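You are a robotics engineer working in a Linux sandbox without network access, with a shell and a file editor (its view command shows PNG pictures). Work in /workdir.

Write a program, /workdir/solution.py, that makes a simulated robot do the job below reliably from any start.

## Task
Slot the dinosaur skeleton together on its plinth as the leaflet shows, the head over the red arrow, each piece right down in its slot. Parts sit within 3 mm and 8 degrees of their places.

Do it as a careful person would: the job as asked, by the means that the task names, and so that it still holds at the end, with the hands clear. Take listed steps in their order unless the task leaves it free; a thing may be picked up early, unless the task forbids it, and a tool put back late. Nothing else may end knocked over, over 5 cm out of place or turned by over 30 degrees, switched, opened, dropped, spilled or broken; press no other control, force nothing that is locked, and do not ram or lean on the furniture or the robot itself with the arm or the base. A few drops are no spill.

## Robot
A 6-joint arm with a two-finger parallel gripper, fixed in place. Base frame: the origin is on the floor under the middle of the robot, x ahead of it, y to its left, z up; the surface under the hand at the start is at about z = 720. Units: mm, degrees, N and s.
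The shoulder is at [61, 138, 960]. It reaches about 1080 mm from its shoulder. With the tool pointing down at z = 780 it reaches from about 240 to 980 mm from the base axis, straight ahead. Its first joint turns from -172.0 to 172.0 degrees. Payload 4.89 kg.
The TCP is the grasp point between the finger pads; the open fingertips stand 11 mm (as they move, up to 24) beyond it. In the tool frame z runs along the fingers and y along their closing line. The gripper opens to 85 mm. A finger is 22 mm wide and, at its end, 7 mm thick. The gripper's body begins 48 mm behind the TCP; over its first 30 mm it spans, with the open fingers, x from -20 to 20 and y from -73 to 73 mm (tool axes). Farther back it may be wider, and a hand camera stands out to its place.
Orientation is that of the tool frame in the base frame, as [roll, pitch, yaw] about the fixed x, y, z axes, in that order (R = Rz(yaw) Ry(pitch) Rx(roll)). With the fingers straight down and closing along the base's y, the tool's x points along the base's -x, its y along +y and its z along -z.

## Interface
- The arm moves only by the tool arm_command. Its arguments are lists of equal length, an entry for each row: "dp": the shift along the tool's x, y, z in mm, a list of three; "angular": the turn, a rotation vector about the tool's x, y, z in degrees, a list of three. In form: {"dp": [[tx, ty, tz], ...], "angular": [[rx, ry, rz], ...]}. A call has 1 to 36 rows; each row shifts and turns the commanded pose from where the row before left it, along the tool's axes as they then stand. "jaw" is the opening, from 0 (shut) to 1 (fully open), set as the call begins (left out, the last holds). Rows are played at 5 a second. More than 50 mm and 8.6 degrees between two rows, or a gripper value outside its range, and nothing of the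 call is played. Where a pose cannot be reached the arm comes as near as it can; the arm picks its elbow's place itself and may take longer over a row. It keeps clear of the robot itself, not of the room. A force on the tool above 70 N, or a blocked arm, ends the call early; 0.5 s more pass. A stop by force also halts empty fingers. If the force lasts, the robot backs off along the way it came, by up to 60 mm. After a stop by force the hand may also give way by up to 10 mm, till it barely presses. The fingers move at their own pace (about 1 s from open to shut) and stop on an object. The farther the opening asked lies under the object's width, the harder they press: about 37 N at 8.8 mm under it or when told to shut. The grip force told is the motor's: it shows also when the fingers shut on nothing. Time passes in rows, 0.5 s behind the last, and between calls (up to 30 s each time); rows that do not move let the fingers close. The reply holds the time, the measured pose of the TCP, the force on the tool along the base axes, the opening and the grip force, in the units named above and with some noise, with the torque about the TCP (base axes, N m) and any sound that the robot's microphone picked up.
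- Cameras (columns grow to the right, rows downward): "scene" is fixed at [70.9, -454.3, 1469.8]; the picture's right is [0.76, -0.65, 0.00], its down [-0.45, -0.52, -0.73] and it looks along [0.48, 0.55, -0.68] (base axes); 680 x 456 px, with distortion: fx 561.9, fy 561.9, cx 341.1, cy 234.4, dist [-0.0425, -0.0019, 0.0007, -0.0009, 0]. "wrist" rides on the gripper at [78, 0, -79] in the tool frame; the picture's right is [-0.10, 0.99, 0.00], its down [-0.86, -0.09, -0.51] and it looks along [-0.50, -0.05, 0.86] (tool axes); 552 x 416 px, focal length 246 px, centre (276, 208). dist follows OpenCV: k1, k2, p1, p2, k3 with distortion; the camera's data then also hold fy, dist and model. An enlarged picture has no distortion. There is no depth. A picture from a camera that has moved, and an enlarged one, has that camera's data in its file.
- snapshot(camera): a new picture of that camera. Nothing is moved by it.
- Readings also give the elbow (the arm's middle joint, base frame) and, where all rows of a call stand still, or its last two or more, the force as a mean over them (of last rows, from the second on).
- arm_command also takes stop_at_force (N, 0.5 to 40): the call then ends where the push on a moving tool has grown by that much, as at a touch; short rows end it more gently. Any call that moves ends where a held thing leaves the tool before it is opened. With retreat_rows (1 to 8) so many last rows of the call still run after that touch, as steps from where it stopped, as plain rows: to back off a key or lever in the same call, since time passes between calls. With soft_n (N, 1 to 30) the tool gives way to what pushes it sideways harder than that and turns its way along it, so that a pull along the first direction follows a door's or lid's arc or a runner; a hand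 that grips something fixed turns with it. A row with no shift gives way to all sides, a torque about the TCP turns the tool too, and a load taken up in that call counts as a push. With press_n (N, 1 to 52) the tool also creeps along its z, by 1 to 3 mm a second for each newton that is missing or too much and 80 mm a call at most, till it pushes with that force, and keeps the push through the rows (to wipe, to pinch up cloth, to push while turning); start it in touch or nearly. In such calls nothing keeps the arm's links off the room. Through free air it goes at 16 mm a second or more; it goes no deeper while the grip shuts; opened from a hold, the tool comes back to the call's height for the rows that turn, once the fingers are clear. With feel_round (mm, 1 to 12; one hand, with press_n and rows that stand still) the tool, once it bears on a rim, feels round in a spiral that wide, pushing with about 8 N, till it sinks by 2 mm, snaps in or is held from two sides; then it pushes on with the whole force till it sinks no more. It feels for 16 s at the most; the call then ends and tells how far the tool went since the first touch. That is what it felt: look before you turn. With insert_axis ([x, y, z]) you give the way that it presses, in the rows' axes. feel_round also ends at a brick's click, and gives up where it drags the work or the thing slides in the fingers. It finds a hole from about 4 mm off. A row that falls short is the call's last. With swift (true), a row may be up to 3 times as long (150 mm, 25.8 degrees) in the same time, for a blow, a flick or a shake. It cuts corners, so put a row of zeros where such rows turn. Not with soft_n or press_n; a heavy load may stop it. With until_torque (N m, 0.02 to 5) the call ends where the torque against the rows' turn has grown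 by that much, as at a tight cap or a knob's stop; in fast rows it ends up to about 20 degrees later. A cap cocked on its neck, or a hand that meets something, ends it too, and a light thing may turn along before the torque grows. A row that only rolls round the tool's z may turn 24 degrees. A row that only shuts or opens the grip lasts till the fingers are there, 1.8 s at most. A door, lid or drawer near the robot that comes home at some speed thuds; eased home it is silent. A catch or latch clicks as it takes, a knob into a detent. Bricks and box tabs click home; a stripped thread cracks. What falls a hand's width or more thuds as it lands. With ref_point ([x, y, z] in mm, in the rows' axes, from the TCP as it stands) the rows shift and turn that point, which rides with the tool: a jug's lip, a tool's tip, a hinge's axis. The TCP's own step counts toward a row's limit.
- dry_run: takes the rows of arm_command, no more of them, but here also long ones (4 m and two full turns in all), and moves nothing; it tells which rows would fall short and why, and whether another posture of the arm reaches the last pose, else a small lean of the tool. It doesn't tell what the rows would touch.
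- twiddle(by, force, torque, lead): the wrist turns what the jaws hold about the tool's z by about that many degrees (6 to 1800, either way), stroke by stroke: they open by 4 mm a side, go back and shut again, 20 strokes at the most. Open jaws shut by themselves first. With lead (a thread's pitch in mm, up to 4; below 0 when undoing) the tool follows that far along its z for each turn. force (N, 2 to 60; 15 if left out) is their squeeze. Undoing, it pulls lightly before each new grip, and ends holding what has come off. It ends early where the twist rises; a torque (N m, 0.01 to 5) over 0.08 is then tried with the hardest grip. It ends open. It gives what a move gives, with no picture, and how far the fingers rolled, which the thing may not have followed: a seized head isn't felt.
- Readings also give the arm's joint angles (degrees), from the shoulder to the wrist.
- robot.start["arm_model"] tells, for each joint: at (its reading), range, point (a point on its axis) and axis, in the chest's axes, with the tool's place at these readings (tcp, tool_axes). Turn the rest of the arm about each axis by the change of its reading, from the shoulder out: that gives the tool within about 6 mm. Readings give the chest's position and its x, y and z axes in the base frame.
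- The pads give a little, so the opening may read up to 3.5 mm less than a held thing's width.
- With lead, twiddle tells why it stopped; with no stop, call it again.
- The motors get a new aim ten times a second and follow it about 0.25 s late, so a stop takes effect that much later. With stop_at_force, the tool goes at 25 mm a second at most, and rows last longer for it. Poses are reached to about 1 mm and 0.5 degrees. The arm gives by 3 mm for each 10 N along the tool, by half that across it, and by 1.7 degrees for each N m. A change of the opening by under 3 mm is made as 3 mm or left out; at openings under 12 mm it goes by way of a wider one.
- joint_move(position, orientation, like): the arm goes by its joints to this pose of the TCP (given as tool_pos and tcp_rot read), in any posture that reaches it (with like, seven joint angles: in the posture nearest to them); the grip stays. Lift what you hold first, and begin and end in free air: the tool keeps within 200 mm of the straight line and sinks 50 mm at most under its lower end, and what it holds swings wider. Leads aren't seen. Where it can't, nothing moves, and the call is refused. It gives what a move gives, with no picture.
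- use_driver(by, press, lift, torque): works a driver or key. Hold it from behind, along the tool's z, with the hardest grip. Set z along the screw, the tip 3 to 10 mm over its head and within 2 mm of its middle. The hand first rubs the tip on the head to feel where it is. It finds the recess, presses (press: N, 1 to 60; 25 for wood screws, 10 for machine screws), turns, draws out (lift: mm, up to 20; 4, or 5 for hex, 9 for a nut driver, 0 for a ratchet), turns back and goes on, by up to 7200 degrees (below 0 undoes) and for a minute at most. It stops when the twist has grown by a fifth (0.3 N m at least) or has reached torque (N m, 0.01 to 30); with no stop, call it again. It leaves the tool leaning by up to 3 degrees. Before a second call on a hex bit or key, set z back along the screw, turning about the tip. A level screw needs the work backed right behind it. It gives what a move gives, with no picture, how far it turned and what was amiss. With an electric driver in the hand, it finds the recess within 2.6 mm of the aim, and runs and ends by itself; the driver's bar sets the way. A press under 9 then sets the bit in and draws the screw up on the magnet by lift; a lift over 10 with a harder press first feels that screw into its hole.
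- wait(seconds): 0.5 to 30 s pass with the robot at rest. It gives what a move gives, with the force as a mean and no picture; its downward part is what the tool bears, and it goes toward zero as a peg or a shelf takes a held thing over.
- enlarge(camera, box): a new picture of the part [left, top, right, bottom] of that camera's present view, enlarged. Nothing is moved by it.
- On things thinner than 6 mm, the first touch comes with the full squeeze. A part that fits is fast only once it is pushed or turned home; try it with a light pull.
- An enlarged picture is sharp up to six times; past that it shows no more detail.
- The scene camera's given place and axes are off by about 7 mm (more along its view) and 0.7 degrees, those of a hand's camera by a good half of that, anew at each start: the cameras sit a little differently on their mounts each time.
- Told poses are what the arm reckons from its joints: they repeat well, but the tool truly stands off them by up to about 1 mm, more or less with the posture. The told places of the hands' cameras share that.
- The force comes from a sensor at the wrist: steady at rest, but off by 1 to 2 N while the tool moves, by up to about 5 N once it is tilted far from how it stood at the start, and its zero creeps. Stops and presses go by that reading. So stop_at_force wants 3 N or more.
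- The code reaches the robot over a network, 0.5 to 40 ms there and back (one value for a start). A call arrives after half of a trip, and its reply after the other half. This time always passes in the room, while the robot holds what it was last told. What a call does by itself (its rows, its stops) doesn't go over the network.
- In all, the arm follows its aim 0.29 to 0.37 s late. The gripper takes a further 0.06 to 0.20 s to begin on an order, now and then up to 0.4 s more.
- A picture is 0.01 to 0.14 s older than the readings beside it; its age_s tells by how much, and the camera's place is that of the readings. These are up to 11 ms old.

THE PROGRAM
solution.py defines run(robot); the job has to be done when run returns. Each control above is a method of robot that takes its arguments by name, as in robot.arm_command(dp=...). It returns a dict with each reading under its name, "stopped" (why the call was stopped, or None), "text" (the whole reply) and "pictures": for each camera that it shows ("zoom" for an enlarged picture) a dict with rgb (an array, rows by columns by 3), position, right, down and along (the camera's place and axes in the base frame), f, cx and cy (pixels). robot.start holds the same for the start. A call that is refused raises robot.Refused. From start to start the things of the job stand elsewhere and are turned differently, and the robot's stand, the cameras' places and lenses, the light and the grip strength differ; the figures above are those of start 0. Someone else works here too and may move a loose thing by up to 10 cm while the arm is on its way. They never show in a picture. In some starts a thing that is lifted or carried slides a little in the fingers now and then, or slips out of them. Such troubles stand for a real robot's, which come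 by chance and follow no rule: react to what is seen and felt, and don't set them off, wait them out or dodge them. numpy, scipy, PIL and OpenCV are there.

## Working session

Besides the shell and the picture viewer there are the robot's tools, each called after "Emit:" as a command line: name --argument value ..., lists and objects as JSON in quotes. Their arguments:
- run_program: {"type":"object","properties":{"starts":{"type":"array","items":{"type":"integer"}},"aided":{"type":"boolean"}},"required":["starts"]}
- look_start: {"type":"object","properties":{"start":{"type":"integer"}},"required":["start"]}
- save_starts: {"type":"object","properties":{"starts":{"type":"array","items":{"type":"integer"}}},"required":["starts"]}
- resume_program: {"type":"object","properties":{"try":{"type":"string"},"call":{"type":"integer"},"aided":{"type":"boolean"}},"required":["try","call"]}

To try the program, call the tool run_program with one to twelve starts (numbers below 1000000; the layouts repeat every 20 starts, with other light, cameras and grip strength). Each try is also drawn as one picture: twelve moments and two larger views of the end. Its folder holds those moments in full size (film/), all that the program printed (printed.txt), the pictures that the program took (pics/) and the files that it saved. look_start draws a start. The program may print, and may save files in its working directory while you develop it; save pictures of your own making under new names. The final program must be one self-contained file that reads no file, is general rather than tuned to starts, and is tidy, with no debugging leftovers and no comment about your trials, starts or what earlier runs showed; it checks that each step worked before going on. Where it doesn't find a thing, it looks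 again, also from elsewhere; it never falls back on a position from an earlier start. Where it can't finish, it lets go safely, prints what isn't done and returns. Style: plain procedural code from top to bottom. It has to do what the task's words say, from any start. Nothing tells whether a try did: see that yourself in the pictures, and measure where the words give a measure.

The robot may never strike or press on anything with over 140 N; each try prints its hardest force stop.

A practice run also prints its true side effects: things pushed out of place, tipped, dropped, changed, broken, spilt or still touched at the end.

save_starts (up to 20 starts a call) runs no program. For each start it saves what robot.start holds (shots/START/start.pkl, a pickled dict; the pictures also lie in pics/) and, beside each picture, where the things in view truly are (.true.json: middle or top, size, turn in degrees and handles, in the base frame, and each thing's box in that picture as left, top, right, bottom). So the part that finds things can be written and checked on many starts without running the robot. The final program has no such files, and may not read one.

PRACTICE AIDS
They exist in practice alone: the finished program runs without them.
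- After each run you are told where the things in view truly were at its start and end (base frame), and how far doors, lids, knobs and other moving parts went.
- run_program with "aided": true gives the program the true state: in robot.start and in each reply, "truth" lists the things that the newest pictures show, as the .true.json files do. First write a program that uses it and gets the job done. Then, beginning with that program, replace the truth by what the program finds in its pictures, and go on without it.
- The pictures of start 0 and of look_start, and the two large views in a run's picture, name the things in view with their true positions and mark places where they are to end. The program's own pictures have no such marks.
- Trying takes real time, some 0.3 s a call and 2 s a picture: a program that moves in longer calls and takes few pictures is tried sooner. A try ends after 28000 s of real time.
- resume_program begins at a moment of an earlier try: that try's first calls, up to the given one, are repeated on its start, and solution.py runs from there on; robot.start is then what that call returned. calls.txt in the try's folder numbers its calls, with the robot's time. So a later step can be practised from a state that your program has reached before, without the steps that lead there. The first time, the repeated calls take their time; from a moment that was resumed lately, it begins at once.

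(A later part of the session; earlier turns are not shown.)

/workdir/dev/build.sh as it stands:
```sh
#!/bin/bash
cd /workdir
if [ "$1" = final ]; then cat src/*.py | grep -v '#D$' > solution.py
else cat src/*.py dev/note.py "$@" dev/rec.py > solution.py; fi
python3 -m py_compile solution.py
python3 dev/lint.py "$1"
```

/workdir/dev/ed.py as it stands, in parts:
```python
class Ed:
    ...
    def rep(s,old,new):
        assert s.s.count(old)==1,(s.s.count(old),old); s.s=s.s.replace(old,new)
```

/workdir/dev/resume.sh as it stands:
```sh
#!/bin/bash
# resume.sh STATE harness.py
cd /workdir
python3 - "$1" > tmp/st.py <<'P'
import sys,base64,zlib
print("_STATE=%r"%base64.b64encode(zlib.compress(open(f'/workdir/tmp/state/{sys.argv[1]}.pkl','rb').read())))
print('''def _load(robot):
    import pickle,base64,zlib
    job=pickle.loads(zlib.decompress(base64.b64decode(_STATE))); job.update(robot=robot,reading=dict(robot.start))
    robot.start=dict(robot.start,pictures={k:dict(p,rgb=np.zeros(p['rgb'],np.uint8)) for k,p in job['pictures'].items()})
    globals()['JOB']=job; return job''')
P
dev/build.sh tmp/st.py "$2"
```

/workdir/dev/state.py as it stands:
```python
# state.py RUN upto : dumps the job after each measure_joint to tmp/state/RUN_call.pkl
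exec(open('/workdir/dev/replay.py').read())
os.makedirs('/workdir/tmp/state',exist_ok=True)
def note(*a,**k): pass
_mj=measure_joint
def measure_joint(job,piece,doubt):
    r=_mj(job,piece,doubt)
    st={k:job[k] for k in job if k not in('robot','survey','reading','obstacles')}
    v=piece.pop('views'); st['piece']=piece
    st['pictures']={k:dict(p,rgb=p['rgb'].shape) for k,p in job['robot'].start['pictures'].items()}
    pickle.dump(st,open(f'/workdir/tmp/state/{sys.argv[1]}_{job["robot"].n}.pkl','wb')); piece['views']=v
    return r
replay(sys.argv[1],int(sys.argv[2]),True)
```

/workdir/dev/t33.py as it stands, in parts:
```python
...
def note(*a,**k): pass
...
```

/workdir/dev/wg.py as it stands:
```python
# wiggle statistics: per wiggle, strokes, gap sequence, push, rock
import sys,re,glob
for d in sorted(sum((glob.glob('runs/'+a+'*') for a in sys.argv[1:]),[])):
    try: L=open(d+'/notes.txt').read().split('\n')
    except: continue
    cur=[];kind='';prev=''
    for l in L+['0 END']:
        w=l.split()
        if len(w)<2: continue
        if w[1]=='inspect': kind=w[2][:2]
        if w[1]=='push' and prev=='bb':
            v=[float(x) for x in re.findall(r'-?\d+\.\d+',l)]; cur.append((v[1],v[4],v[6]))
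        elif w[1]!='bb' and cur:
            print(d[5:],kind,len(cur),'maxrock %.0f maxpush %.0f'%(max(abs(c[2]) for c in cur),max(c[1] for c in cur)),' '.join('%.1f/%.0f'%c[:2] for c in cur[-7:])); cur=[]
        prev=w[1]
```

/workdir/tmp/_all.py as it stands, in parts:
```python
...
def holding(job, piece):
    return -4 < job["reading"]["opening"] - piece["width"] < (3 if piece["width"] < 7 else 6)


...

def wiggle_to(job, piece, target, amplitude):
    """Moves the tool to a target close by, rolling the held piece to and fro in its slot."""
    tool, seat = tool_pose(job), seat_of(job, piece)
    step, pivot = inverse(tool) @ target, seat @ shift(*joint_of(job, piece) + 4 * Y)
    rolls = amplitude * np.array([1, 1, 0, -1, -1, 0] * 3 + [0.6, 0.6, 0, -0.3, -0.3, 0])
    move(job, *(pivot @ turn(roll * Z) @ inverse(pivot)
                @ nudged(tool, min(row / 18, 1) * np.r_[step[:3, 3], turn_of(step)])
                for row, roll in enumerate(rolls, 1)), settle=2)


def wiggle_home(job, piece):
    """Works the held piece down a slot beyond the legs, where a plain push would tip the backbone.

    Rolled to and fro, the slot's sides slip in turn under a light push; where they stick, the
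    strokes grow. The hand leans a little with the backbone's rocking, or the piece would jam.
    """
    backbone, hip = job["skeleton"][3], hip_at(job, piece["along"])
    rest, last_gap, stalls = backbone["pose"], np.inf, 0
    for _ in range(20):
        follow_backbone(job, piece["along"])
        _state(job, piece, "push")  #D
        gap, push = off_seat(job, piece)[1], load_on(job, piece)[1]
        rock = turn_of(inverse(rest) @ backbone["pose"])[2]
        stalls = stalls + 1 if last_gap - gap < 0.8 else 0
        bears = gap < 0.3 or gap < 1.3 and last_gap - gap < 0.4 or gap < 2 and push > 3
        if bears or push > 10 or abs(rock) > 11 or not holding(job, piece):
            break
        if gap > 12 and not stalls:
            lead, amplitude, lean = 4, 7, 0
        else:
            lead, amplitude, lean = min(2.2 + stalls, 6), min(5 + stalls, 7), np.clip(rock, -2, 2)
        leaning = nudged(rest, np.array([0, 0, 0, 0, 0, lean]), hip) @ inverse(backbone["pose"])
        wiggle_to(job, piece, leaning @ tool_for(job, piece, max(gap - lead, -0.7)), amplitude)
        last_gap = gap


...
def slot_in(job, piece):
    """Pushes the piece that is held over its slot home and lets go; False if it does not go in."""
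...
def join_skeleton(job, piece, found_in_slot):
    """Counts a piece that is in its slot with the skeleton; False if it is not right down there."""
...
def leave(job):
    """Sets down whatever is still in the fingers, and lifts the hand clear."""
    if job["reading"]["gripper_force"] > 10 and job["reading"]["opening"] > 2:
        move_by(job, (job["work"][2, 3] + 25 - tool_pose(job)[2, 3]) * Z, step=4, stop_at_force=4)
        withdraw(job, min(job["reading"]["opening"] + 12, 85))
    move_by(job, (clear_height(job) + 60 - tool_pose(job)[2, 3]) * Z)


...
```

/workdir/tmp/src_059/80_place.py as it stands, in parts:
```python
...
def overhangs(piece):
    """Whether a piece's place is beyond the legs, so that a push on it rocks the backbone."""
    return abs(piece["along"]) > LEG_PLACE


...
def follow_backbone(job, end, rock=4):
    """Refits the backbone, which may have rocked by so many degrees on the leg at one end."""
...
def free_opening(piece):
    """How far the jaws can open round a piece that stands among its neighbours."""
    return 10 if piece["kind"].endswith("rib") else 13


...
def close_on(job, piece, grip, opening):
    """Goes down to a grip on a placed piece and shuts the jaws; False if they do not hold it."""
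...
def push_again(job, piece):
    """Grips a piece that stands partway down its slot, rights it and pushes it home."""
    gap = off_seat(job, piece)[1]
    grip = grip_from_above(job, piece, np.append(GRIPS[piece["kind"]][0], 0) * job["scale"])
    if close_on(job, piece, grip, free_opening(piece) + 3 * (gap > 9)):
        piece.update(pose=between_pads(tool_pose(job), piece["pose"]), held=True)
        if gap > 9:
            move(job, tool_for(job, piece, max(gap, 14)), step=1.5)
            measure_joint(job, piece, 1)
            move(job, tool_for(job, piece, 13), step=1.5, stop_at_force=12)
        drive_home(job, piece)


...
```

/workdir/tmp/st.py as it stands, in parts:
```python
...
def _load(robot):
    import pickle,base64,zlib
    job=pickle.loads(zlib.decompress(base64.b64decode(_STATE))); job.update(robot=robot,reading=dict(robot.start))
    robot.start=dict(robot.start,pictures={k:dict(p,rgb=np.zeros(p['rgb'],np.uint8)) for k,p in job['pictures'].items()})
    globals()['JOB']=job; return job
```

```bash
cd /workdir && for f in dev/x0.py dev/x1.py dev/x2.py dev/x4.py dev/x5.py dev/x6.py; do echo "## $f"; head -30 $f | cut -c1-170; done; cat dev/replay.py | head -50
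```

```text
## dev/x0.py
def _load(robot):
    import pickle
    job=pickle.load(open('/workdir/tmp/state.pkl','rb')); job['reading']=robot.start; robot.start=job['start']; job['robot']=robot; globals()['JOB']=job
    return job
## dev/x1.py
def run(robot):
    job=_load(robot); piece=job['piece']
    job['bodies']=job['skeleton']
    if not (slot_in(job,piece) and settle_piece(job,piece)): return print('failed')
    for kind, along in STEPS[len(job['skeleton'])-1:]:
        if not add_piece(job, kind, along): return print("Not done:", kind)
    move_by(job, 80 * Z)
## dev/x2.py
def run(robot):
    job = {"robot": robot, "reading": robot.start, "scale": 1.0, "bodies": [],
           "mounts": {"wrist": {"pose": pose()}, "scene": {"pose": pose()}}}
    globals()["JOB"] = job
    job["hand camera"] = inverse(tool_pose(job)) @ told_pose(robot.start["pictures"]["wrist"])
    job["plinth"] = find_plinth(job)
    calibrate_hand_camera(job)
    job["bodies"] = job["skeleton"] = [job["plinth"]]
    survey(job)
    note("scale", 1000 * job["scale"], "permille")
    rng=np.random.default_rng(int(abs(job['plinth']['pose'][1,3])))
    names={'hind leg piece':'hind leg','foreleg piece':'foreleg','neck frill':'frill','horn piece':'horns'}
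    W=work_frame(job); things=[]
    for y in (-200,200):
        travel(job,W@pointing_down((0,y,260),0)); 
        for o in robot.snapshot(camera='wrist')['truth']:
            if not any(q['centre']==o['centre'] for q in things): things.append(o)
    n=0
    for kind,along in STEPS:
        o=[o for o in things if names.get(o['name'],o['name'])==kind]
        if not o: continue
        o=o[0]; things.remove(o)
        mid=(KIT[kind]['low']+KIT[kind]['high'])/2*job['scale']
        P=shift(*o['centre'])@turn((o['yaw']+(0 if kind=='backbone' else -90))*Z)@turn(90*X)@shift(-mid[0],-mid[1],0)
        g=grip_from_above(apply(P,np.r_[GRIPS[kind][0],0]*job['scale']),grip_yaw(job,P))
        if rng.uniform()<0.35: continue
        travel(job,shift(0,0,45)@g,jaw=22/85)
        if move(job,g,step=5,stop_at_force=5): set_jaws(job,0)
        if holding(job):
            move_by(job,30*Z,step=8); u=rng.uniform()
## dev/x4.py

# ---- dev: pinch trials on pieces lying flat
def run(robot):
    job={"robot":robot,"reading":robot.start,"skeleton":[],"loose":[],"random":np.random.default_rng(0),"failed grips":[]}
    globals()["JOB"]=job
    job["hand camera"]=inverse(tool_pose(job))@told_pose(robot.start["pictures"]["wrist"])
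    set_up(job); W=job['work']

    for kind in ('foreleg','large rib','medium rib','small rib','horns','tail bone'):
        job['loose']=[p for p in job['loose'] if p['kind']!=kind or apply(inverse(W),p['pose'][:3,3])[1]<0]; piece=find_piece(job,kind,None); piece['along']=0; home=piece
        g=min([g for g in face_grips(job,piece) if g['cost']==0],key=lambda g:awkwardness(job,piece,g,piece['pose']))
        g['tool']=piece['pose']@inverse(g['held'])
        if not grasp(job,piece,g): continue
        held=between_pads(tool_pose(job),piece['pose']); move_by(job,30*Z,step=8)
        if kind in('foreleg','large rib','medium rib','small rib'):
            travel(job,W@shift(-40,-470,2)@inverse(shift(*(inverse(W)@home)[:3,3]))@inverse(W)@home@inverse(held),load=110); withdraw(job,30); job['loose']=without(job['l
        place=W@shift(60,290,4)@turn(45*X)
        place=min((place,place@turn(180*Y)),key=lambda p:abs(tool_yaw(p@inverse(held))))
        travel(job,place@inverse(held),load=60); withdraw(job,30)
        piece['pose']=W@shift(60,290,3); piece['merit']=0.9
        for pinch in PINCHES[kind][:{'foreleg':0,'large rib':0}.get(kind,9)]:
            for lean in ((35,48,35,48) if pinch[2]==0 and pinch[1]>10 else (20,)):
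                if not inspect(job,piece):
                    piece=find_piece(job,kind,apply(W,(75,285,0)))
                    if not piece: return
                gs=[edge_grip(job,piece['pose'],pinch,lean,way) for way in (1,-1)]
                map_surroundings(job,piece)
                g=min(gs,key=lambda g:awkwardness(job,piece,g,piece['pose'])); g['tool']=piece['pose']@inverse(g['held'])
                a=awkwardness(job,piece,g,piece['pose'])
                if a>30: note('TRIAL',kind,pinch,lean,'awkward',a); continue
## dev/x5.py
def run(robot):
    job=_load(robot); piece=job['piece']; piece['views']=[]; job.setdefault('lost at',{})
    if not slot_in(job,piece): return print('failed')
    job["loose"] = without(job["loose"], piece); job["skeleton"].append(piece)
    if not settle_piece(job,piece): return print('failed 2')
    note('DONE')
    if len(job['skeleton'])<15: survey(job)
    for kind, along in STEPS[len(job['skeleton'])-1:]:
        if not add_piece(job, kind, along): return print("Not done:", kind)
    move_by(job, 80 * Z)
## dev/x6.py

# ---- dev: record survey variants and close views
def _thin(v): return v and dict({k:v[k] for k in v if k not in('tone','distances','evidence')},rgb=cv2.imencode('.png',v['rgb'])[1])
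def take_stock(job): job['scene usable']=False
def run(robot):
    import pickle
    job = {"robot": robot, "reading": robot.start, "skeleton": [], "loose": [], "random": np.random.default_rng(0)}
    globals()["JOB"] = job
    job["hand camera"] = inverse(tool_pose(job)) @ told_pose(robot.start["pictures"]["wrist"])
    if not set_up(job): return print('SET UP FAILED')
    work=job['work']; D={'whole':[],'mid':[],'half':[],'scene':[],'close':[]}; pv=[]; things=[]
    stations = list(zip([-20, 45, -60, 45, -60, 45, -60, 45, -20], range(-400, 401, 100)))
    for across, along in stations:
        travel(job, work @ pointing_down((across, along, 225), 0), settle=2, jaw=1)
        r=robot.snapshot(camera='wrist'); t=r['truth']
        for o in (t['things'] if isinstance(t,dict) else t):
            if not any(q['name']==o['name'] and np.linalg.norm(np.subtract(q['centre'],o['centre']))<6 for q in things): things.append(o)
        D['whole'].append(_thin(make_view(r['pictures']['wrist'],job['mounts']['wrist'],tool_pose(job),job['reading']['opening'])))
        def part(a,b): return _thin(look(job,'wrist',apply(work,[(x,np.clip(y,-400,400),0) for x in(-130,130) for y in(a,b)])))
        D['mid'].append(part(along-240,along+240))
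        D['half']+=[part(along+40*w,along+280*w) for w in(1,-1) if abs(along+200*w)<=400]
        if abs(along) == 400:
            far_half = [(x, y, z) for x in (-140, 160) for y in (0, -along) for z in (0, 90)]
            D['scene'].append(_thin(look(job, "scene", apply(work, far_half))))
            pv.append(look(job, "scene", corners_of(job, job["plinth"]), margin=40))
    job["scene usable"] = calibrate_scene_camera(job, pv); D['pv']=[_thin(v) for v in pv]
    names={'hind leg piece':'hind leg','foreleg piece':'foreleg','neck frill':'frill','horn piece':'horns'}
    global fit_rolled
    def fit_rolled(job,piece):
        kept[:]=[_thin(v) for v in piece['views']]; return 0.7 if piece['kind']=='backbone' else 0
exec(open('/workdir/dev/lib.py').read())
exec(open('/workdir/dev/note.py').read())
import os,shutil
for _f in os.environ.get("X","").split(): exec(open("/workdir/dev/"+_f+".py").read())
def replay(d,upto=None,quiet=False):
    shutil.rmtree('/workdir/tmp/ov',ignore_errors=True); os.makedirs('/workdir/tmp/ov',exist_ok=True); _NOTE.update(dir='/workdir/tmp/ov',quiet=quiet)
    try: run(Replay(d,upto))
    except EndOfRec: pass
    return JOB
if __name__=='__main__' and len(sys.argv)>1 and sys.argv[0].endswith('replay.py'):
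    replay(sys.argv[1],int(sys.argv[2]) if len(sys.argv)>2 else None,len(sys.argv)>3)
```

```bash
cd /workdir && python3 dev/wg.py 04 05 | awk '$3>=14' | cut -c1-140 | tail -40; python3 dev/wg.py 04 05 | wc -l; sed -n 1,110p solution.py | cut -c1-130 | grep -v "^$" | head -100
```

```text
040_start24 ta 17 maxrock 16 maxpush 7 12.1/5 12.2/7 11.5/7 4.8/4 2.4/3 0.6/5 0.3/6
040_start24 ho 15 maxrock 13 maxpush 8 8.8/8 8.3/6 6.4/6 4.1/5 2.3/5 0.2/6 -0.2/7
040_start25 ta 14 maxrock 13 maxpush 9 9.6/4 9.1/5 9.4/9 3.4/4 1.1/4 -0.3/5 -0.3/7
040_start25 ta 17 maxrock 15 maxpush 7 10.7/4 9.0/4 8.7/6 8.7/7 2.6/5 -0.1/5 -0.3/5
040_start25 ho 16 maxrock 16 maxpush 12 10.1/8 9.3/9 8.4/10 8.0/12 3.4/8 1.1/8 -0.6/8
040_start26 ta 15 maxrock 15 maxpush 5 10.7/4 11.2/5 9.2/5 6.5/5 5.3/5 2.6/5 -0.4/5
040_start26 ho 15 maxrock 16 maxpush 9 9.1/5 9.2/6 8.5/8 7.6/9 3.7/7 1.9/7 -0.8/7
045_start20  7 maxrock 2 maxpush 6 18.4/3 13.2/0 8.5/0 5.2/1 2.3/-0 0.2/3 0.1/6
045_start20 ta 14 maxrock 7 maxpush 4 10.2/1 9.6/4 6.1/0 4.7/0 1.6/0 0.4/4 0.3/4
046_start34 ta 20 maxrock 6 maxpush 3 7.8/2 7.5/3 7.7/3 7.8/3 7.7/3 8.1/3 7.6/1
046_start34 ho 20 maxrock 3 maxpush 3 6.3/0 5.7/1 5.7/0 4.2/0 4.4/1 2.3/1 1.2/1
053_start34  15 maxrock 2 maxpush 2 5.0/1 3.8/0 3.7/1 2.0/1 1.9/1 1.4/1 -0.2/1
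054_start30 ta 20 maxrock 6 maxpush 3 7.8/-1 7.0/2 7.4/1 6.7/1 5.8/0 4.3/2 2.6/1
054_start35 ta 14 maxrock 5 maxpush 3 8.3/0 7.5/-0 5.0/-0 3.5/1 2.0/1 0.5/1 -0.1/2
054_start35 ho 16 maxrock 6 maxpush 3 7.2/3 5.9/3 4.2/2 3.3/3 2.0/3 0.7/2 -0.2/2
054_start36 ta 20 maxrock 7 maxpush 3 5.5/-0 5.6/-0 4.1/0 3.5/0 2.5/0 2.3/1 1.3/0
054_start37 ta 14 maxrock 5 maxpush 3 6.5/1 5.8/1 3.3/1 2.8/2 1.4/1 0.5/1 -0.1/2
054_start37 ho 17 maxrock 5 maxpush 7 5.9/3 4.6/3 3.6/4 2.3/2 1.0/2 0.6/2 -0.9/2
054_start38 ta 20 maxrock 7 maxpush 3 8.5/0 8.2/-0 8.4/0 8.1/0 6.7/-0 6.9/0 7.3/-1
054_start38 ho 19 maxrock 4 maxpush 4 6.2/3 4.4/2 3.3/2 2.4/3 1.3/1 0.4/2 1.1/1
055_start11 ta 19 maxrock 6 maxpush 4 7.5/0 6.5/1 4.8/1 3.2/1 1.5/2 0.6/3 0.5/1
055_start3 ho 20 maxrock 4 maxpush 4 5.1/4 3.9/2 3.4/2 2.2/2 2.2/1 1.1/1 -0.3/3
055_start8 ho 20 maxrock 5 maxpush 4 6.6/0 5.7/0 5.3/2 3.8/-0 2.9/1 1.9/2 2.1/1
056_start11  10 maxrock 3 maxpush 2 9.1/0 7.6/-0 6.4/1 5.7/2 3.5/-0 2.3/-1 -0.1/1
056_start11  4 maxrock 1 maxpush -0 3.4/-1 3.0/-0 0.6/-2 0.4/-1
057_start40 ho 16 maxrock 5 maxpush 3 8.8/3 8.1/2 5.1/2 3.4/3 1.9/3 1.0/2 -0.2/3
057_start41 ta 20 maxrock 6 maxpush 2 8.7/1 8.4/0 7.7/1 6.9/0 6.4/-0 4.7/1 3.1/1
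057_start41 ho 17 maxrock 5 maxpush 5 9.1/3 6.9/2 5.2/1 3.9/2 2.4/3 0.9/3 -0.5/1
057_start42 ta 14 maxrock 5 maxpush 3 9.6/2 7.6/-0 6.7/1 5.5/-0 2.5/1 0.6/2 0.2/2
057_start42 ho 20 maxrock 4 maxpush 3 6.2/1 5.6/1 4.6/3 4.2/2 3.2/2 2.8/2 2.2/2
057_start43 ta 20 maxrock 8 maxpush 3 9.3/2 9.8/2 9.5/1 9.4/3 9.4/1 9.3/2 9.2/1
057_start43 ta 20 maxrock 6 maxpush 1 7.6/-1 6.4/-1 7.3/-0 7.6/-1 7.5/-1 6.5/-0 6.5/-1
057_start43 ho 20 maxrock 4 maxpush 4 3.8/2 3.0/0 3.0/1 2.5/1 1.7/1 1.3/0 1.5/2
057_start45 ta 17 maxrock 6 maxpush 4 7.7/0 7.0/-0 5.7/0 4.2/1 3.8/1 1.6/0 1.2/1
057_start45 ho 20 maxrock 3 maxpush 3 5.9/1 4.6/2 3.8/1 3.1/1 1.7/1 1.0/1 0.1/1
058_start46 ta 20 maxrock 7 maxpush 4 9.5/1 9.8/1 9.6/1 9.8/0 9.7/1 10.2/1 9.8/1
058_start46 ta 16 maxrock 6 maxpush 3 6.0/0 4.8/1 4.5/1 2.9/1 2.2/1 1.0/0 0.2/0
058_start47 fr 15 maxrock 1 maxpush 5 6.2/1 4.9/1 3.7/0 2.5/1 1.6/1 0.6/0 0.7/1
058_start49 ta 19 maxrock 6 maxpush 2 4.0/-1 4.7/-1 3.4/0 4.3/0 1.9/-0 0.9/-1 0.1/-0
058_start50 ho 18 maxrock 5 maxpush 4 6.5/1 5.0/1 4.1/3 3.1/3 2.9/2 2.3/3 -0.3/2
195
"""Slots the dinosaur skeleton together on its plinth.
Every part of the kit is a flat plate of known outline, so each is found and measured by fitting its
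edges in the pictures. The plinth gives the kit's size and calibrates both cameras. Poses are 4 x 4
matrices in the base frame; units are mm, degrees and N.
"""
from itertools import product
import cv2
import numpy as np
from scipy.spatial.transform import Rotation
# Outlines of the kit's plates in mm at nominal size. The cross pieces are symmetric: their right
# halves are given, with y up from the foot.
HALF_OUTLINES = {
    "foreleg": """
        12.5,73 21.2,53.9 19.3,30.6 16.4,17.5 16.3,1.4 17.8,0 34.1,0 35.6,1.4 35.7,17 31.7,30.7
        38.5,53.8 35.7,78.8 21.3,103.9 11.7,105.9 5.2,105.7 3.2,102.6 3.2,92.4""",
    "hind leg": """
        15.5,73.1 29.8,54 27.9,31 25,17.4 25,1.9 26.2,0 42.9,0 44.4,1.5 44.3,17.7 40.4,30.8
        47.2,54 44.4,79 26.5,104 12.7,105.9 5.2,105.9 3.2,102.9 3.2,92.6""",
    "large rib": """
        3.2,60.6 3.2,50.1 5.1,47.1 10.4,47.2 11.5,48.4 12.1,54.7 14.2,55.1 20.8,50.4 27.7,42.5
        31.8,34.9 35.2,24.6 36.9,12.5 35.9,1.3 37.1,0 43.4,0 44.7,1.4 45.4,13.9 43.7,27.8
        39.2,41.8 32.1,53.9 23.8,62.5 12.1,69.7 11.4,72.1 8.5,73 7.6,85.7 3.7,89.5""",
    "medium rib": """
        3.2,49.9 3.2,39.5 5.1,36.5 10,36.5 11.4,37.5 11.7,42.9 14,43.7 18.8,39.9 24.2,32.7
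        27.9,24.2 29.4,16.9 29.7,9.6 28.6,1.3 30.2,0 36.5,0 37.8,1.6 38.7,12.3 37.1,24.6 33.7,35.4
        27.5,46 20.7,52.8 12.1,58.4 11.4,61 8.8,62.5 7.4,74.6 4.4,78.7""",
    "small rib": """
        3.2,38.4 3.2,27.9 5.1,25 10.3,25 11.4,26 11.8,29.7 14.1,30.5 16.7,27.8 20,22.2 21.8,15.5
        21.9,8.1 20.4,1.4 21.7,0 28.3,0 29.8,1.3 30.9,11 29.9,21.3 26.2,31.6 20.9,39.2 12,46.5
        11.5,49.3 8.7,51 7.9,63.5 4,67.4""",
    "tail bone": """
        3.2,12.5 3.2,2.9 5.2,0 11.4,0 12.6,1.3 12.6,12.5 19.6,18.8 19.2,20.9 8.5,25.6 6.7,36.6
        2.8,39.5""",
    "frill": """
        3.2,14.5 3.2,2.9 5.2,0 18.5,0 19.9,2.7 25.7,6.3 31.3,11.4 35.8,17.9 38.2,24.6 42.7,26.4
        44.8,29.9 43.6,34.7 37.9,37.9 36.7,41.8 39.6,46.2 38.6,51 34.2,53.4 29.3,52.1 25.2,56.4
        24.7,62.3 21.1,65.2 16.8,64.8 13.8,62 6.5,63.7 5,67.2 1.5,69.4""",
    "horns": """
        3.2,12.3 3.2,2.8 5.1,0 13.2,0 15.2,17 23.8,32.3 25.7,52.2 24.7,53.2 21.3,53.3 14.7,35.6
        5.5,27.5""",
}
# The backbone has x toward the head and its origin midway between the ends of its two leg slots.
BACKBONE_OUTLINE = """
    -207.2,-27.8 -206.2,-28.8 -182.6,-28.8 -142.3,-20.6 -106.4,-14.3 -82.2,-13.5 -80.2,-10.4
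    -80.2,0.1 -73.9,0.1 -73.9,-9.8 -72.7,-12.4 -39.2,-4.8 -0.1,1 39.1,-4.8 72.7,-12.4 73.9,-10.4
    73.9,0 80.1,0 80.3,-10.6 82.1,-13.3 102,-13.4 125.8,-25 148.5,-28.8 182.8,-28.9 188.5,-22.1
    176.3,-17.6 176.5,-15.4 187.3,-15.6 195.7,-20.3 197.8,-19.5 195.2,-6 182.8,5.7 179.4,25.7
    177.8,26 170.3,10.7 163.5,9.8 149,16.5 141.4,17.7 140,15.6 139.9,6.6 133.5,6.7 133.5,15.3
    131.2,19.1 125.1,20.1 115,19.7 113,16.9 112.9,8 106.6,8 106.6,16.7 104.8,19.2 100,19.3 78,21.9
    57.1,26.9 56.3,25.4 56.2,16.8 49.9,16.7 49.7,25.1 47.2,29.5 36.9,32.1 35.1,29.8 34.9,20.9
    28.7,20.9 28.6,29.6 26.2,33 15.5,34.2 14,31.9 13.9,23 7.7,23 7.5,32.1 5.7,34.8 -0.1,35.2
    -5.5,34.9 -7.2,32.3 -7,23.3 -13.3,23.3 -13.5,32 -15.3,34.4 -26.3,33.6 -28.4,30.4 -28.6,21.8
    -34.9,21.7 -35.2,30.5 -36.5,33 -47.5,30.7 -49.6,26.7 -49.8,18.1 -56.2,17.9 -56,26.3 -57.3,28.4
    -75.9,24.6 -98.1,18.4 -100.7,14 -100.9,5.6 -107.2,5.5 -107.2,13.6 -109.5,15.5 -123.5,11.4
    -126,6.3 -126,-1.9 -132.4,-1.8 -132.3,6.6 -133.5,8.4 -148.5,3.8 -150.9,-1.5 -150.9,-9.9
    -157.5,-9.9 -157.5,-1.1 -158.5,0.3 -182.7,-7.7 -207.1,-23.1"""
THICKNESS = 5.97
PLINTH_SIZE = (260.0, 120.3, 19.4)
PLINTH_SLOTS = ((77.0, 6.4, 71.9), (-77.0, 6.4, 89.2))  # place along the plinth, width, length
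ARROW = ((95.7, -19.1), (124.4, 0.0), (95.7, 19.1))
PLINTH_SLOT_DEPTH = 13.2
LEGS, LEG_PLACE = ("foreleg", "hind leg"), 77.0
JOINT_DEPTH = 27.0  # how far two slotted plates slide into one another, at most
HOVER = JOINT_DEPTH + 14  # how far over its seat a piece is held to be measured
# The leaflet's order, with each piece's place along the skeleton.
STEPS = (("foreleg", 77.0), ("hind leg", -77.0), ("backbone", 0.0), ("large rib", -10.3),
         ("large rib", 10.7), ("medium rib", -31.8), ("medium rib", 31.8), ("small rib", -52.9),
         ("small rib", 53.0), ("tail bone", -104.0), ("tail bone", -129.2), ("tail bone", -154.2),
         ("frill", 109.8), ("horns", 136.7))
# Where the fingertips may take each kind of piece, in its outline's axes.
GRIPS = {"foreleg": [(0, 80)], "hind leg": [(0, 80)], "backbone": [(15, 7)],
         "large rib": [(0, 76.5)], "medium rib": [(0, 66)], "small rib": [(0, 55)],
         "tail bone": [(0, 28.5)], "frill": [(0, 44)], "horns": [(14, 30), (-14, 30)]}
# Where a fallen piece may be pinched by its edges: x, y, the closing line's angle, and the width.
PINCHES = {"foreleg": [(28.3, 57, 15, 19), (26, 19, 0, 19), (16, 89, 90, 33)],
           "hind leg": [(37.3, 56, 10, 19), (34.6, 19, 0, 19), (14, 89, 90, 33)],
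           "backbone": [(0, 17, 90, 35), (42, 13, 81, 36), (-42, 13, 99, 37), (92, 3, 88, 34),
                        (-92, 3, 97, 34)],
           "large rib": [(0, 83, 0, 16), (39, 27, 15, 9)],
           "medium rib": [(0, 72.3, 0, 16), (32.5, 24, 15, 9)],
           "small rib": [(0, 61, 0, 16), (26, 14, 5, 9)],
           "tail bone": [(0, 19, 0, 39), (0, 20, 90, 40)],
           "frill": [(0, 47, 0, 79), (0, 35, 90, 70), (1.3, 32.6, 59, 76)],
           "horns": [(0, 44, 0, 50), (0, 8, 0, 29)]}
# How a piece may be put down to be taken anew: cost, tilt from lying flat, and roll in its plane.
# It stands, rights itself, lies flat, or falls flat.
RESTING_POSTURES = ((0, 90, 0), (8, 90, 20), (8, 90, -20), (15, 0, 0), (15, 180, 0), (25, 50, 90),
                    (25, 50, -90), (25, 50, 180), (25, 130, 90), (25, 130, -90), (25, 130, 180))
STEEPEST_LEAN = 57.0  # of the tool from the vertical
LANES = ((-155.0, -115.0), (105.0,))  # across the board: the ways past the racks and the skeleton
CARRYING_HEIGHT = 30.0
LEAFLET_FOOT = 180.0  # across the board; the leaflet leans back from there
PLINTH_TOP_GUESS = 746.0
RACK_HEIGHT = 17.0
BOARD_SIZE = (320.0, 790.0)  # across and along, at most
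SKELETON_HEIGHT = 160.0
HEAVIEST_LOAD = 3.0  # more than any piece weighs, and less than the plinth
ARM_GIVE = 0.4  # mm for each newton along the tool
COLOURS = {  # hue from, hue to, saturation from, saturation to
    "foreleg": (120, 205, 0.17, 1), "hind leg": (60, 135, 0.27, 1), "backbone": (11, 58, 0.2, 0.8),
```

```bash
cd /workdir && for s in 210 204; do awk '/inspect tail/{n++} n>=3' runs/061_start$s/notes.txt | grep -E " enter | joint " | head -4; done; (timeout 500 python3 dev/state.py 061_start210 460 > /dev/null 2>tmp/e210.txt &) ; timeout 500 python3 dev/state.py 061_start204 520 >/dev/null 2>tmp/e204.txt; sleep 20; tail -2 tmp/e210.txt tmp/e204.txt; ls tmp/state | grep 061; cat dev/ed.py
```

```text
457   joint sup tail bone 0.88
457 joint tail bone [0.82 0.88] [0.09 -0.94 0.16 -0.21 -0.03 -0.10]
457 joint backbone [0.94 0.74] [0.08 0.07 0.17 0.08 -0.01 -0.16]
459   enter [-0.31 17.88 0.05] [1.46 1.70 0.36] -0.00 
476   joint sup tail bone 0.91
476 joint tail bone [0.73 0.90] [0.21 -0.41 -0.14 -0.16 -0.05 0.61]
476 joint backbone [0.81 0.66] [0.09 0.16 -0.06 0.07 0.10 -0.17]
478   enter [0.27 17.33 -1.13] [-1.12 3.29 -0.19] -0.13 
061_start204_122.pkl
061_start204_180.pkl
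061_start204_213.pkl
061_start204_244.pkl
061_start204_276.pkl
061_start204_308.pkl
061_start204_339.pkl
061_start204_371.pkl
061_start204_419.pkl
061_start204_476.pkl
061_start204_60.pkl
061_start204_90.pkl
061_start210_119.pkl
061_start210_152.pkl
061_start210_183.pkl
061_start210_214.pkl
061_start210_247.pkl
061_start210_279.pkl
061_start210_311.pkl
061_start210_343.pkl
061_start210_400.pkl
061_start210_457.pkl
061_start210_60.pkl
061_start210_89.pkl
class Ed:
    def __init__(s,name):
        import glob; s.p=glob.glob(f'/workdir/src/{name}*')[0]; s.s=open(s.p).read()
    def __enter__(s): return s
    def __exit__(s,t,*a):
        if t is None: open(s.p,'w').write(s.s)
    def sub(s,start,end,new):
        a=s.s.index(start); b=s.s.index(end,a) if end else len(s.s); s.s=s.s[:a]+new+s.s[b:]
    def rep(s,old,new):
        assert s.s.count(old)==1,(s.s.count(old),old); s.s=s.s.replace(old,new)tail: option used in invalid context -- 2
```

```bash
cd /workdir && cat > tmp/edit.py <<'EOF'
exec(open('/workdir/dev/ed.py').read())
with Ed('80') as e:
    e.rep('''strokes grow. The hand leans a little with the backbone's rocking, or the piece would jam.
''','''strokes grow. The hand leans a little with the backbone's rocking, or the piece would jam. If it
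    stays stuck, the hand leans on until the backbone's joint with the leg bears a harder push.
''')
    e.rep('''    rest, last_gap, stalls = backbone["pose"], np.inf, 0
    for _ in range(20):
''','''    rest, gaps, stalls, sway = backbone["pose"], [np.inf] * 4, 0, 2
    for _ in range(36):
''')
    e.rep('''        stalls = stalls + 1 if last_gap - gap < 0.8 else 0
        bears = gap < 0.3 or gap < 1.3 and last_gap - gap < 0.4 or gap < 2 and push > 3
        if bears or push > 10 or abs(rock) > 11 or not holding(job, piece):
            break
''','''        stalls = stalls + 1 if gaps[-1] - gap < 0.8 else 0
        bears = gap < 0.3 or gap < 1.3 and gaps[-1] - gap < 0.4 or gap < 2 and push > 3
        if bears or push > 10 or abs(rock) > 13 or not holding(job, piece):
            break
        if gap > 2 and gaps[-4] - gap < 1.2:
            sway = min(sway + 1, 7)
''')
    e.rep('''            lead, amplitude, lean = min(2.2 + stalls, 6), min(5 + stalls, 7), np.clip(rock, -2, 2)
''','''            lead, amplitude = min(2.2 + stalls, 6), min(5 + stalls, 7)
            lean = np.clip(rock, -sway, sway)
''')
    e.rep('''amplitude)
        last_gap = gap
''','''amplitude)
        gaps.append(gap)
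''')
EOF
python3 tmp/edit.py && diff -r tmp/src_059 src; cat > dev/x7.py <<'EOF'
def run(robot):
    job=_load(robot); piece=job['piece']; piece['views']=[]
    if not slot_in(job,piece): return print('failed')
    if not join_skeleton(job,piece,False): return print('failed 2')
    note('DONE')
    leave(job)
EOF
dev/resume.sh 061_start210_457 dev/x7.py
```

```text
diff -r tmp/src_059/80_place.py src/80_place.py
213c213,214
<     strokes grow. The hand leans a little with the backbone's rocking, or the piece would jam.
---
>     strokes grow. The hand leans a little with the backbone's rocking, or the piece would jam. If it
>     stays stuck, the hand leans on until the backbone's joint with the leg bears a harder push.
216,217c217,218
<     rest, last_gap, stalls = backbone["pose"], np.inf, 0
<     for _ in range(20):
---
>     rest, gaps, stalls, sway = backbone["pose"], [np.inf] * 4, 0, 2
>     for _ in range(36):
222,224c223,225
<         stalls = stalls + 1 if last_gap - gap < 0.8 else 0
<         bears = gap < 0.3 or gap < 1.3 and last_gap - gap < 0.4 or gap < 2 and push > 3
<         if bears or push > 10 or abs(rock) > 11 or not holding(job, piece):
---
>         stalls = stalls + 1 if gaps[-1] - gap < 0.8 else 0
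>         bears = gap < 0.3 or gap < 1.3 and gaps[-1] - gap < 0.4 or gap < 2 and push > 3
>         if bears or push > 10 or abs(rock) > 13 or not holding(job, piece):
225a227,228
>         if gap > 2 and gaps[-4] - gap < 1.2:
>             sway = min(sway + 1, 7)
229c232,233
<             lead, amplitude, lean = min(2.2 + stalls, 6), min(5 + stalls, 7), np.clip(rock, -2, 2)
---
>             lead, amplitude = min(2.2 + stalls, 6), min(5 + stalls, 7)
>             lean = np.clip(rock, -sway, sway)
232c236
<         last_gap = gap
---
>         gaps.append(gap)
```

Emit:
resume_program --try "061_start210" --call 457 --aided true

```text
start 210: the program ran to its end; ended at 825 s after 64 calls; force stops 0; side effects: none; picture: runs/062_start210/film.png
truly, at the start (base frame, mm): hind leg piece middle [732.0, -110.0, 780.0], turned -129.0 degrees; foreleg piece middle [481.0, -416.0, 780.0], turned 51.0 degrees; backbone middle [770.0, -320.0, 759.0], turned 51.0 degrees; small rib middle [794.0, -34.0, 760.0], turned 51.0 degrees; medium rib middle [440.0, -466.0, 766.0], turned 51.0 degrees; large rib middle [773.0, -59.0, 771.0], turned -129.0 degrees; large rib middle [399.0, -516.0, 771.0], turned 51.0 degrees; medium rib middle [835.0, 16.0, 766.0], turned 51.0 degrees; small rib middle [502.0, -390.0, 760.0], turned 51.0 degrees; tail bone middle [753.0, -85.0, 746.0], turned 51.0 degrees; tail bone middle [815.0, -9.0, 746.0], turned 51.0 degrees; tail bone middle [420.0, -491.0, 746.0], turned 51.0 degrees; neck frill middle [539.0, -556.0, 761.0], turned 51.0 degrees; horn piece middle [460.0, -440.0, 753.0], turned 51.0 degrees
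truly, at the end (base frame, mm): hind leg piece middle [703.0, -221.0, 782.0], turned -129.0 degrees; foreleg piece middle [606.0, -339.0, 782.0], turned 51.0 degrees; backbone middle [658.0, -276.0, 825.0], turned -129.0 degrees; small rib middle [688.0, -239.0, 835.0], turned 51.0 degrees; medium rib middle [635.0, -305.0, 832.0], turned 51.0 degrees; large rib middle [662.0, -271.0, 829.0], turned -130.0 degrees; large rib middle [648.0, -288.0, 829.0], turned 51.0 degrees; medium rib middle [675.0, -255.0, 833.0], turned 49.0 degrees; small rib middle [622.0, -320.0, 833.0], turned 51.0 degrees; tail bone middle [736.0, -180.0, 827.0], turned 51.0 degrees; tail bone middle [720.0, -200.0, 835.0], turned 51.0 degrees; tail bone middle [752.0, -161.0, 819.0], turned 51.0 degrees; neck frill middle [539.0, -556.0, 761.0], turned 51.0 degrees; horn piece middle [460.0, -440.0, 753.0], turned 51.0 degrees; dinosaur plinth middle [654.0, -280.0, 734.0], turned -129.0 degrees; black work board middle [650.0, -277.0, 728.0], turned -129.0 degrees
cpu 7 MB 152
```

```bash
cd /workdir && grep -E " push | enter |CHECK|BACK|regrip|reseat |DONE|inspect" runs/062_start210/notes.txt | cut -c1-100; dev/resume.sh 061_start204_476 dev/x7.py
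```

```text
6   enter [-0.79 17.93 -0.17] [0.40 0.60 0.96] -0.05 
8   push [-1.15 18.34 0.06] [0.40 0.60 0.97] 0.13 
11   push [-0.91 15.69 0.13] [-0.44 0.39 0.88] 0.61 
14   push [-0.82 12.55 0.24] [-0.81 0.10 0.28] 0.53 
17   push [-0.62 10.01 0.31] [-0.82 -0.20 0.41] 0.77 
20   push [-0.61 8.73 0.05] [-0.77 0.89 -0.28] 0.87 
23   push [-0.08 7.73 0.26] [0.03 1.30 0.24] 1.12 
26   push [-0.02 6.13 -0.18] [1.15 1.04 -0.92] 1.40 
29   push [0.29 4.31 -0.19] [-0.37 0.07 0.82] 1.88 
32   push [0.11 3.01 -0.29] [0.07 0.52 -0.69] 1.70 
35   push [0.09 1.59 -0.14] [-1.27 0.49 -0.12] 1.88 
38   push [0.01 0.51 0.04] [0.99 1.79 0.17] 1.99 
41   push [-0.11 -0.88 0.12] [-0.12 0.41 -0.28] 1.58 
48 BACK [2.92 0.45 -0.69] [2.92 0.09 0.22] -0.45
51   regrip 5.60 [1.00 0.60 0.20]
52   reseat [-0.20 -0.37 -0.16] [-2.40 -0.70 13.20] 
60 BACK [-0.69 0.28 0.19] [-0.69 0.57 0.16] -0.22
63 CHECK tail bone [0.06 -0.39 0.03] [0.03 0.19 0.51] [0.86 0.77]
63 DONE
63 DONE
```

Emit:
resume_program --try "061_start204" --call 476 --aided true

```text
start 204: the program ran to its end; ended at 987 s after 141 calls; force stops 0; side effects: none; picture: runs/063_start204/film.png
truly, at the start (base frame, mm): hind leg piece middle [600.0, 233.0, 780.0], turned 94.0 degrees; foreleg piece middle [632.0, -235.0, 780.0], turned 94.0 degrees; backbone middle [768.0, 39.0, 756.0], turned 104.0 degrees; small rib middle [598.0, 266.0, 760.0], turned 94.0 degrees; medium rib middle [636.0, -301.0, 766.0], turned 94.0 degrees; large rib middle [604.0, 167.0, 772.0], turned 94.0 degrees; large rib middle [616.0, -363.0, 770.0], turned 88.0 degrees; medium rib middle [593.0, 332.0, 766.0], turned 94.0 degrees; small rib middle [630.0, -202.0, 760.0], turned 94.0 degrees; tail bone middle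 [602.0, 200.0, 746.0], turned 94.0 degrees; tail bone middle [596.0, 299.0, 746.0], turned 94.0 degrees; tail bone middle [639.0, -334.0, 746.0], turned 94.0 degrees; neck frill middle [773.0, -299.0, 761.0], turned 94.0 degrees; horn piece middle [633.0, -268.0, 753.0], turned 94.0 degrees; dinosaur plinth middle [666.0, -14.0, 733.0], turned -86.0 degrees; black work board middle [661.0, -14.0, 727.0], turned -86.0 degrees
truly, at the end (base frame, mm): hind leg piece middle [661.0, 60.0, 783.0], turned 94.0 degrees; foreleg piece middle [671.0, -95.0, 783.0], turned 94.0 degrees; backbone middle [666.0, -13.0, 826.0], turned -86.0 degrees; small rib middle [662.0, 36.0, 836.0], turned 94.0 degrees; medium rib middle [668.0, -50.0, 833.0], turned 94.0 degrees; large rib middle [665.0, -7.0, 830.0], turned 94.0 degrees; large rib middle [667.0, -29.0, 830.0], turned 94.0 degrees; medium rib middle [664.0, 14.0, 834.0], turned 94.0 degrees; small rib middle [670.0, -71.0, 835.0], turned 94.0 degrees; tail bone middle [658.0, 87.0, 835.0], turned 94.0 degrees; tail bone middle [656.0, 112.0, 828.0], turned 94.0 degrees; tail bone middle [654.0, 137.0, 822.0], turned 94.0 degrees; neck frill middle [773.0, -299.0, 761.0], turned 94.0 degrees; horn piece middle [633.0, -268.0, 753.0], turned 94.0 degrees; dinosaur plinth middle [666.0, -18.0, 733.0], turned -86.0 degrees; black work board middle [661.0, -15.0, 727.0], turned -86.0 degrees
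cpu 15 MB 151
```

```bash
cd /workdir && grep -E " push | enter |CHECK|BACK|regrip|reseat |DONE|inspect" runs/063_start204/notes.txt | cut -c1-100
```

```text
6   enter [-0.49 16.90 0.71] [-1.26 1.09 -0.70] -0.18 
8   push [-0.61 16.94 0.49] [-1.26 1.08 -0.70] -0.43 
11   push [-0.06 14.11 0.64] [-0.00 0.80 -0.20] -0.03 
14   push [0.26 12.05 1.52] [-0.56 -0.52 0.85] 1.19 
17   push [-0.03 11.47 1.34] [-0.85 1.01 -0.94] 1.52 
20   push [-0.09 10.32 0.92] [-0.71 1.30 0.20] 2.18 
23   push [0.21 8.20 1.34] [-0.94 1.08 0.46] 1.88 
26   push [0.45 7.42 1.58] [-1.68 2.38 -1.51] 3.21 
29   push [0.06 8.64 0.97] [-1.01 2.11 -1.20] 5.05 
32   push [0.03 8.63 1.26] [0.14 0.13 0.83] 5.05 
35   push [0.12 8.65 1.24] [-1.35 0.47 -0.76] 6.01 
38   push [0.14 8.30 1.78] [-1.12 3.67 -2.06] 6.97 
41   push [-0.59 8.96 1.37] [-2.05 3.48 -2.44] 8.56 
44   push [-0.62 8.51 1.60] [-1.46 3.64 -1.27] 8.64 
47   push [-0.69 7.98 1.52] [-2.59 3.50 -1.83] 9.35 
50   push [-0.78 6.08 1.04] [-2.40 4.21 -3.79] 10.10 
53   push [-0.63 2.67 0.90] [-0.97 1.83 -0.67] 6.95 
56   push [-0.96 -0.22 0.83] [-1.76 2.79 -1.21] 6.85 
63 BACK [2.30 13.34 0.41] [2.79 1.04 0.02] 0.17
66   regrip 6.10 [-1.10 2.10 1.20]
69   reseat [0.35 -0.13 -0.73] [-4.00 -1.10 14.50] 
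77 BACK [-3.46 0.35 -0.21] [-3.46 0.87 0.19] -0.59
80   regrip 6.10 [0.30 -1.00 1.50]
81   reseat [-0.07 0.86 0.41] [-0.70 2.30 14.20] 
89 BACK [-0.11 0.18 0.09] [-0.11 -0.31 0.31] -0.76
92 CHECK tail bone [0.03 2.33 0.43] [-0.55 0.89 0.78] [0.89 0.88]
95   regrip 6.10 [-1.40 -0.80 0.90]
97   push [0.68 -0.09 0.30] [-0.76 -0.79 0.65] -0.65 
104 BACK [-0.22 0.19 0.03] [-0.22 -0.13 0.30] -0.81
107 CHECK tail bone [0.02 2.28 0.23] [-1.42 1.44 0.83] [0.89 0.87]
110   regrip 6.10 [-0.80 -1.40 1.10]
112   push [0.72 0.18 0.36] [-1.20 -0.88 1.12] -0.76 
119 BACK [-0.16 0.14 -0.05] [-0.16 -0.28 0.22] -0.81
122 CHECK tail bone [-0.00 2.38 0.18] [-1.87 1.40 0.98] [0.88 0.86]
125   regrip 5.50 [-0.30 0.30 1.80]
127   push [0.45 0.80 0.14] [1.00 0.51 -0.03] -0.50 
130   push [0.54 0.02 0.36] [1.07 1.72 0.08] -0.28 
137 BACK [-0.13 0.07 -0.09] [-0.12 -0.66 0.21] -1.54
140 CHECK tail bone [0.02 1.40 0.26] [0.54 0.08 0.60] [0.89 0.88]
140 DONE
140 DONE
```

```bash
cd /workdir && grep -n -A7 "^def carry_along" src/80_place.py && cat > tmp/edit.py <<'EOF'
exec(open('/workdir/dev/ed.py').read())
with Ed('80') as e:
    e.rep('''    if close_on(job, piece, grip, free_opening(piece) + 3 * (gap > 9)):
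''','''    if close_on(job, piece, grip, free_opening(piece) + 3 * (gap > 9)):
        if overhangs(piece):
            follow_backbone(job, piece["along"])
''')
EOF
python3 tmp/edit.py && dev/resume.sh 061_start204_476 dev/x7.py
```

```text
16:def carry_along(job, number, before):
17-    """Moves the later parts of the skeleton as this part has moved from the pose before."""
18-    for body in job["skeleton"][number + 1:]:
19-        if not body["held"]:
20-            body["pose"] = job["skeleton"][number]["pose"] @ inverse(before) @ body["pose"]
21-
22-
23-def track_plinth(job):
```

Emit:
resume_program --try "061_start204" --call 476 --aided true

```text
start 204: the program ran to its end; ended at 931 s after 96 calls; force stops 0; side effects: none; picture: runs/064_start204/film.png
truly, at the start (base frame, mm): hind leg piece middle [600.0, 233.0, 780.0], turned 94.0 degrees; foreleg piece middle [632.0, -235.0, 780.0], turned 94.0 degrees; backbone middle [768.0, 39.0, 756.0], turned 104.0 degrees; small rib middle [598.0, 266.0, 760.0], turned 94.0 degrees; medium rib middle [636.0, -301.0, 766.0], turned 94.0 degrees; large rib middle [604.0, 167.0, 772.0], turned 94.0 degrees; large rib middle [616.0, -363.0, 770.0], turned 88.0 degrees; medium rib middle [593.0, 332.0, 766.0], turned 94.0 degrees; small rib middle [630.0, -202.0, 760.0], turned 94.0 degrees; tail bone middle [602.0, 200.0, 746.0], turned 94.0 degrees; tail bone middle [596.0, 299.0, 746.0], turned 94.0 degrees; tail bone middle [639.0, -334.0, 746.0], turned 94.0 degrees; neck frill middle [773.0, -299.0, 761.0], turned 94.0 degrees; horn piece middle [633.0, -268.0, 753.0], turned 94.0 degrees; dinosaur plinth middle [666.0, -14.0, 733.0], turned -86.0 degrees; black work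 board middle [661.0, -14.0, 727.0], turned -86.0 degrees
truly, at the end (base frame, mm): hind leg piece middle [661.0, 61.0, 783.0], turned 94.0 degrees; foreleg piece middle [671.0, -94.0, 783.0], turned 94.0 degrees; backbone middle [666.0, -12.0, 826.0], turned -86.0 degrees; small rib middle [662.0, 37.0, 836.0], turned 94.0 degrees; medium rib middle [668.0, -48.0, 833.0], turned 94.0 degrees; large rib middle [665.0, -6.0, 830.0], turned 94.0 degrees; large rib middle [667.0, -28.0, 830.0], turned 94.0 degrees; medium rib middle [664.0, 16.0, 834.0], turned 94.0 degrees; small rib middle [670.0, -70.0, 835.0], turned 94.0 degrees; tail bone middle [658.0, 88.0, 835.0], turned 94.0 degrees; tail bone middle [656.0, 114.0, 828.0], turned 94.0 degrees; tail bone middle [655.0, 139.0, 821.0], turned 94.0 degrees; neck frill middle [773.0, -299.0, 761.0], turned 94.0 degrees; horn piece middle [633.0, -268.0, 753.0], turned 94.0 degrees; dinosaur plinth middle [666.0, -16.0, 733.0], turned -86.0 degrees; black work board middle [661.0, -15.0, 727.0], turned -86.0 degrees
cpu 11 MB 152
```

Emit:
resume_program --try "061_start204" --call 476 --aided true

```text
start 204: the program ran to its end; ended at 940 s after 107 calls; force stops 0; side effects: none; picture: runs/065_start204/film.png
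truly, at the start (base frame, mm): hind leg piece middle [600.0, 233.0, 780.0], turned 94.0 degrees; foreleg piece middle [632.0, -235.0, 780.0], turned 94.0 degrees; backbone middle [768.0, 39.0, 756.0], turned 104.0 degrees; small rib middle [598.0, 266.0, 760.0], turned 94.0 degrees; medium rib middle [636.0, -301.0, 766.0], turned 94.0 degrees; large rib middle [604.0, 167.0, 772.0], turned 94.0 degrees; large rib middle [616.0, -363.0, 770.0], turned 88.0 degrees; medium rib middle [593.0, 332.0, 766.0], turned 94.0 degrees; small rib middle [630.0, -202.0, 760.0], turned 94.0 degrees; tail bone middle [602.0, 200.0, 746.0], turned 94.0 degrees; tail bone middle [596.0, 299.0, 746.0], turned 94.0 degrees; tail bone middle [639.0, -334.0, 746.0], turned 94.0 degrees; neck frill middle [773.0, -299.0, 761.0], turned 94.0 degrees; horn piece middle [633.0, -268.0, 753.0], turned 94.0 degrees; dinosaur plinth middle [666.0, -14.0, 733.0], turned -86.0 degrees; black work board middle [661.0, -14.0, 727.0], turned -86.0 degrees
truly, at the end (base frame, mm): hind leg piece middle [660.0, 62.0, 783.0], turned 94.0 degrees; foreleg piece middle [671.0, -92.0, 783.0], turned 94.0 degrees; backbone middle [665.0, -10.0, 826.0], turned -86.0 degrees; small rib middle [662.0, 38.0, 836.0], turned 94.0 degrees; medium rib middle [668.0, -47.0, 833.0], turned 94.0 degrees; large rib middle [665.0, -4.0, 830.0], turned 94.0 degrees; large rib middle [667.0, -26.0, 830.0], turned 94.0 degrees; medium rib middle [664.0, 17.0, 834.0], turned 94.0 degrees; small rib middle [670.0, -68.0, 835.0], turned 94.0 degrees; tail bone middle [658.0, 90.0, 835.0], turned 94.0 degrees; tail bone middle [656.0, 115.0, 828.0], turned 94.0 degrees; tail bone middle [654.0, 140.0, 821.0], turned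 95.0 degrees; neck frill middle [773.0, -299.0, 761.0], turned 94.0 degrees; horn piece middle [633.0, -268.0, 753.0], turned 94.0 degrees; dinosaur plinth middle [666.0, -15.0, 733.0], turned -86.0 degrees; black work board middle [661.0, -15.0, 727.0], turned -86.0 degrees
cpu 12 MB 152
```

```bash
cd /workdir && python3 dev/wg.py 064 065; for r in 064 065; do grep -E "CHECK|BACK|DONE|inspect" runs/${r}_start204/notes.txt | cut -c1-100; cat runs/${r}_start204/printed.txt; done
```

```text
064_start204  18 maxrock 9 maxpush 4 9.6/3 9.1/4 7.7/4 7.0/3 3.1/2 1.1/2 -1.9/3
065_start204  17 maxrock 10 maxpush 5 9.0/3 9.3/3 9.0/4 8.7/4 6.0/5 4.0/3 0.5/3
065_start204  4 maxrock 1 maxpush 1 3.3/0 3.8/0 1.3/0 0.9/1
66 BACK [1.28 13.25 0.40] [1.78 0.80 0.07] 0.15
80 BACK [-1.18 0.32 0.07] [-1.17 2.23 0.01] -0.76
92 BACK [0.26 0.43 0.08] [0.26 0.01 0.36] -0.29
95 CHECK tail bone [0.04 0.41 0.23] [-0.03 0.54 0.31] [0.90 0.89]
95 DONE
95 DONE
cpu 11 MB 152
63 BACK [0.35 13.34 0.38] [0.86 0.78 -0.06] 0.48
77 BACK [-0.86 0.23 0.01] [-0.86 0.84 0.11] -0.94
80 CHECK tail bone [0.05 3.38 0.26] [-0.14 0.90 1.43] [0.88 0.86]
103 BACK [0.22 0.64 0.22] [0.22 -0.01 0.28] -2.05
106 CHECK tail bone [0.05 0.96 0.11] [0.84 0.71 0.71] [0.86 0.86]
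106 DONE
106 DONE
cpu 12 MB 152
```

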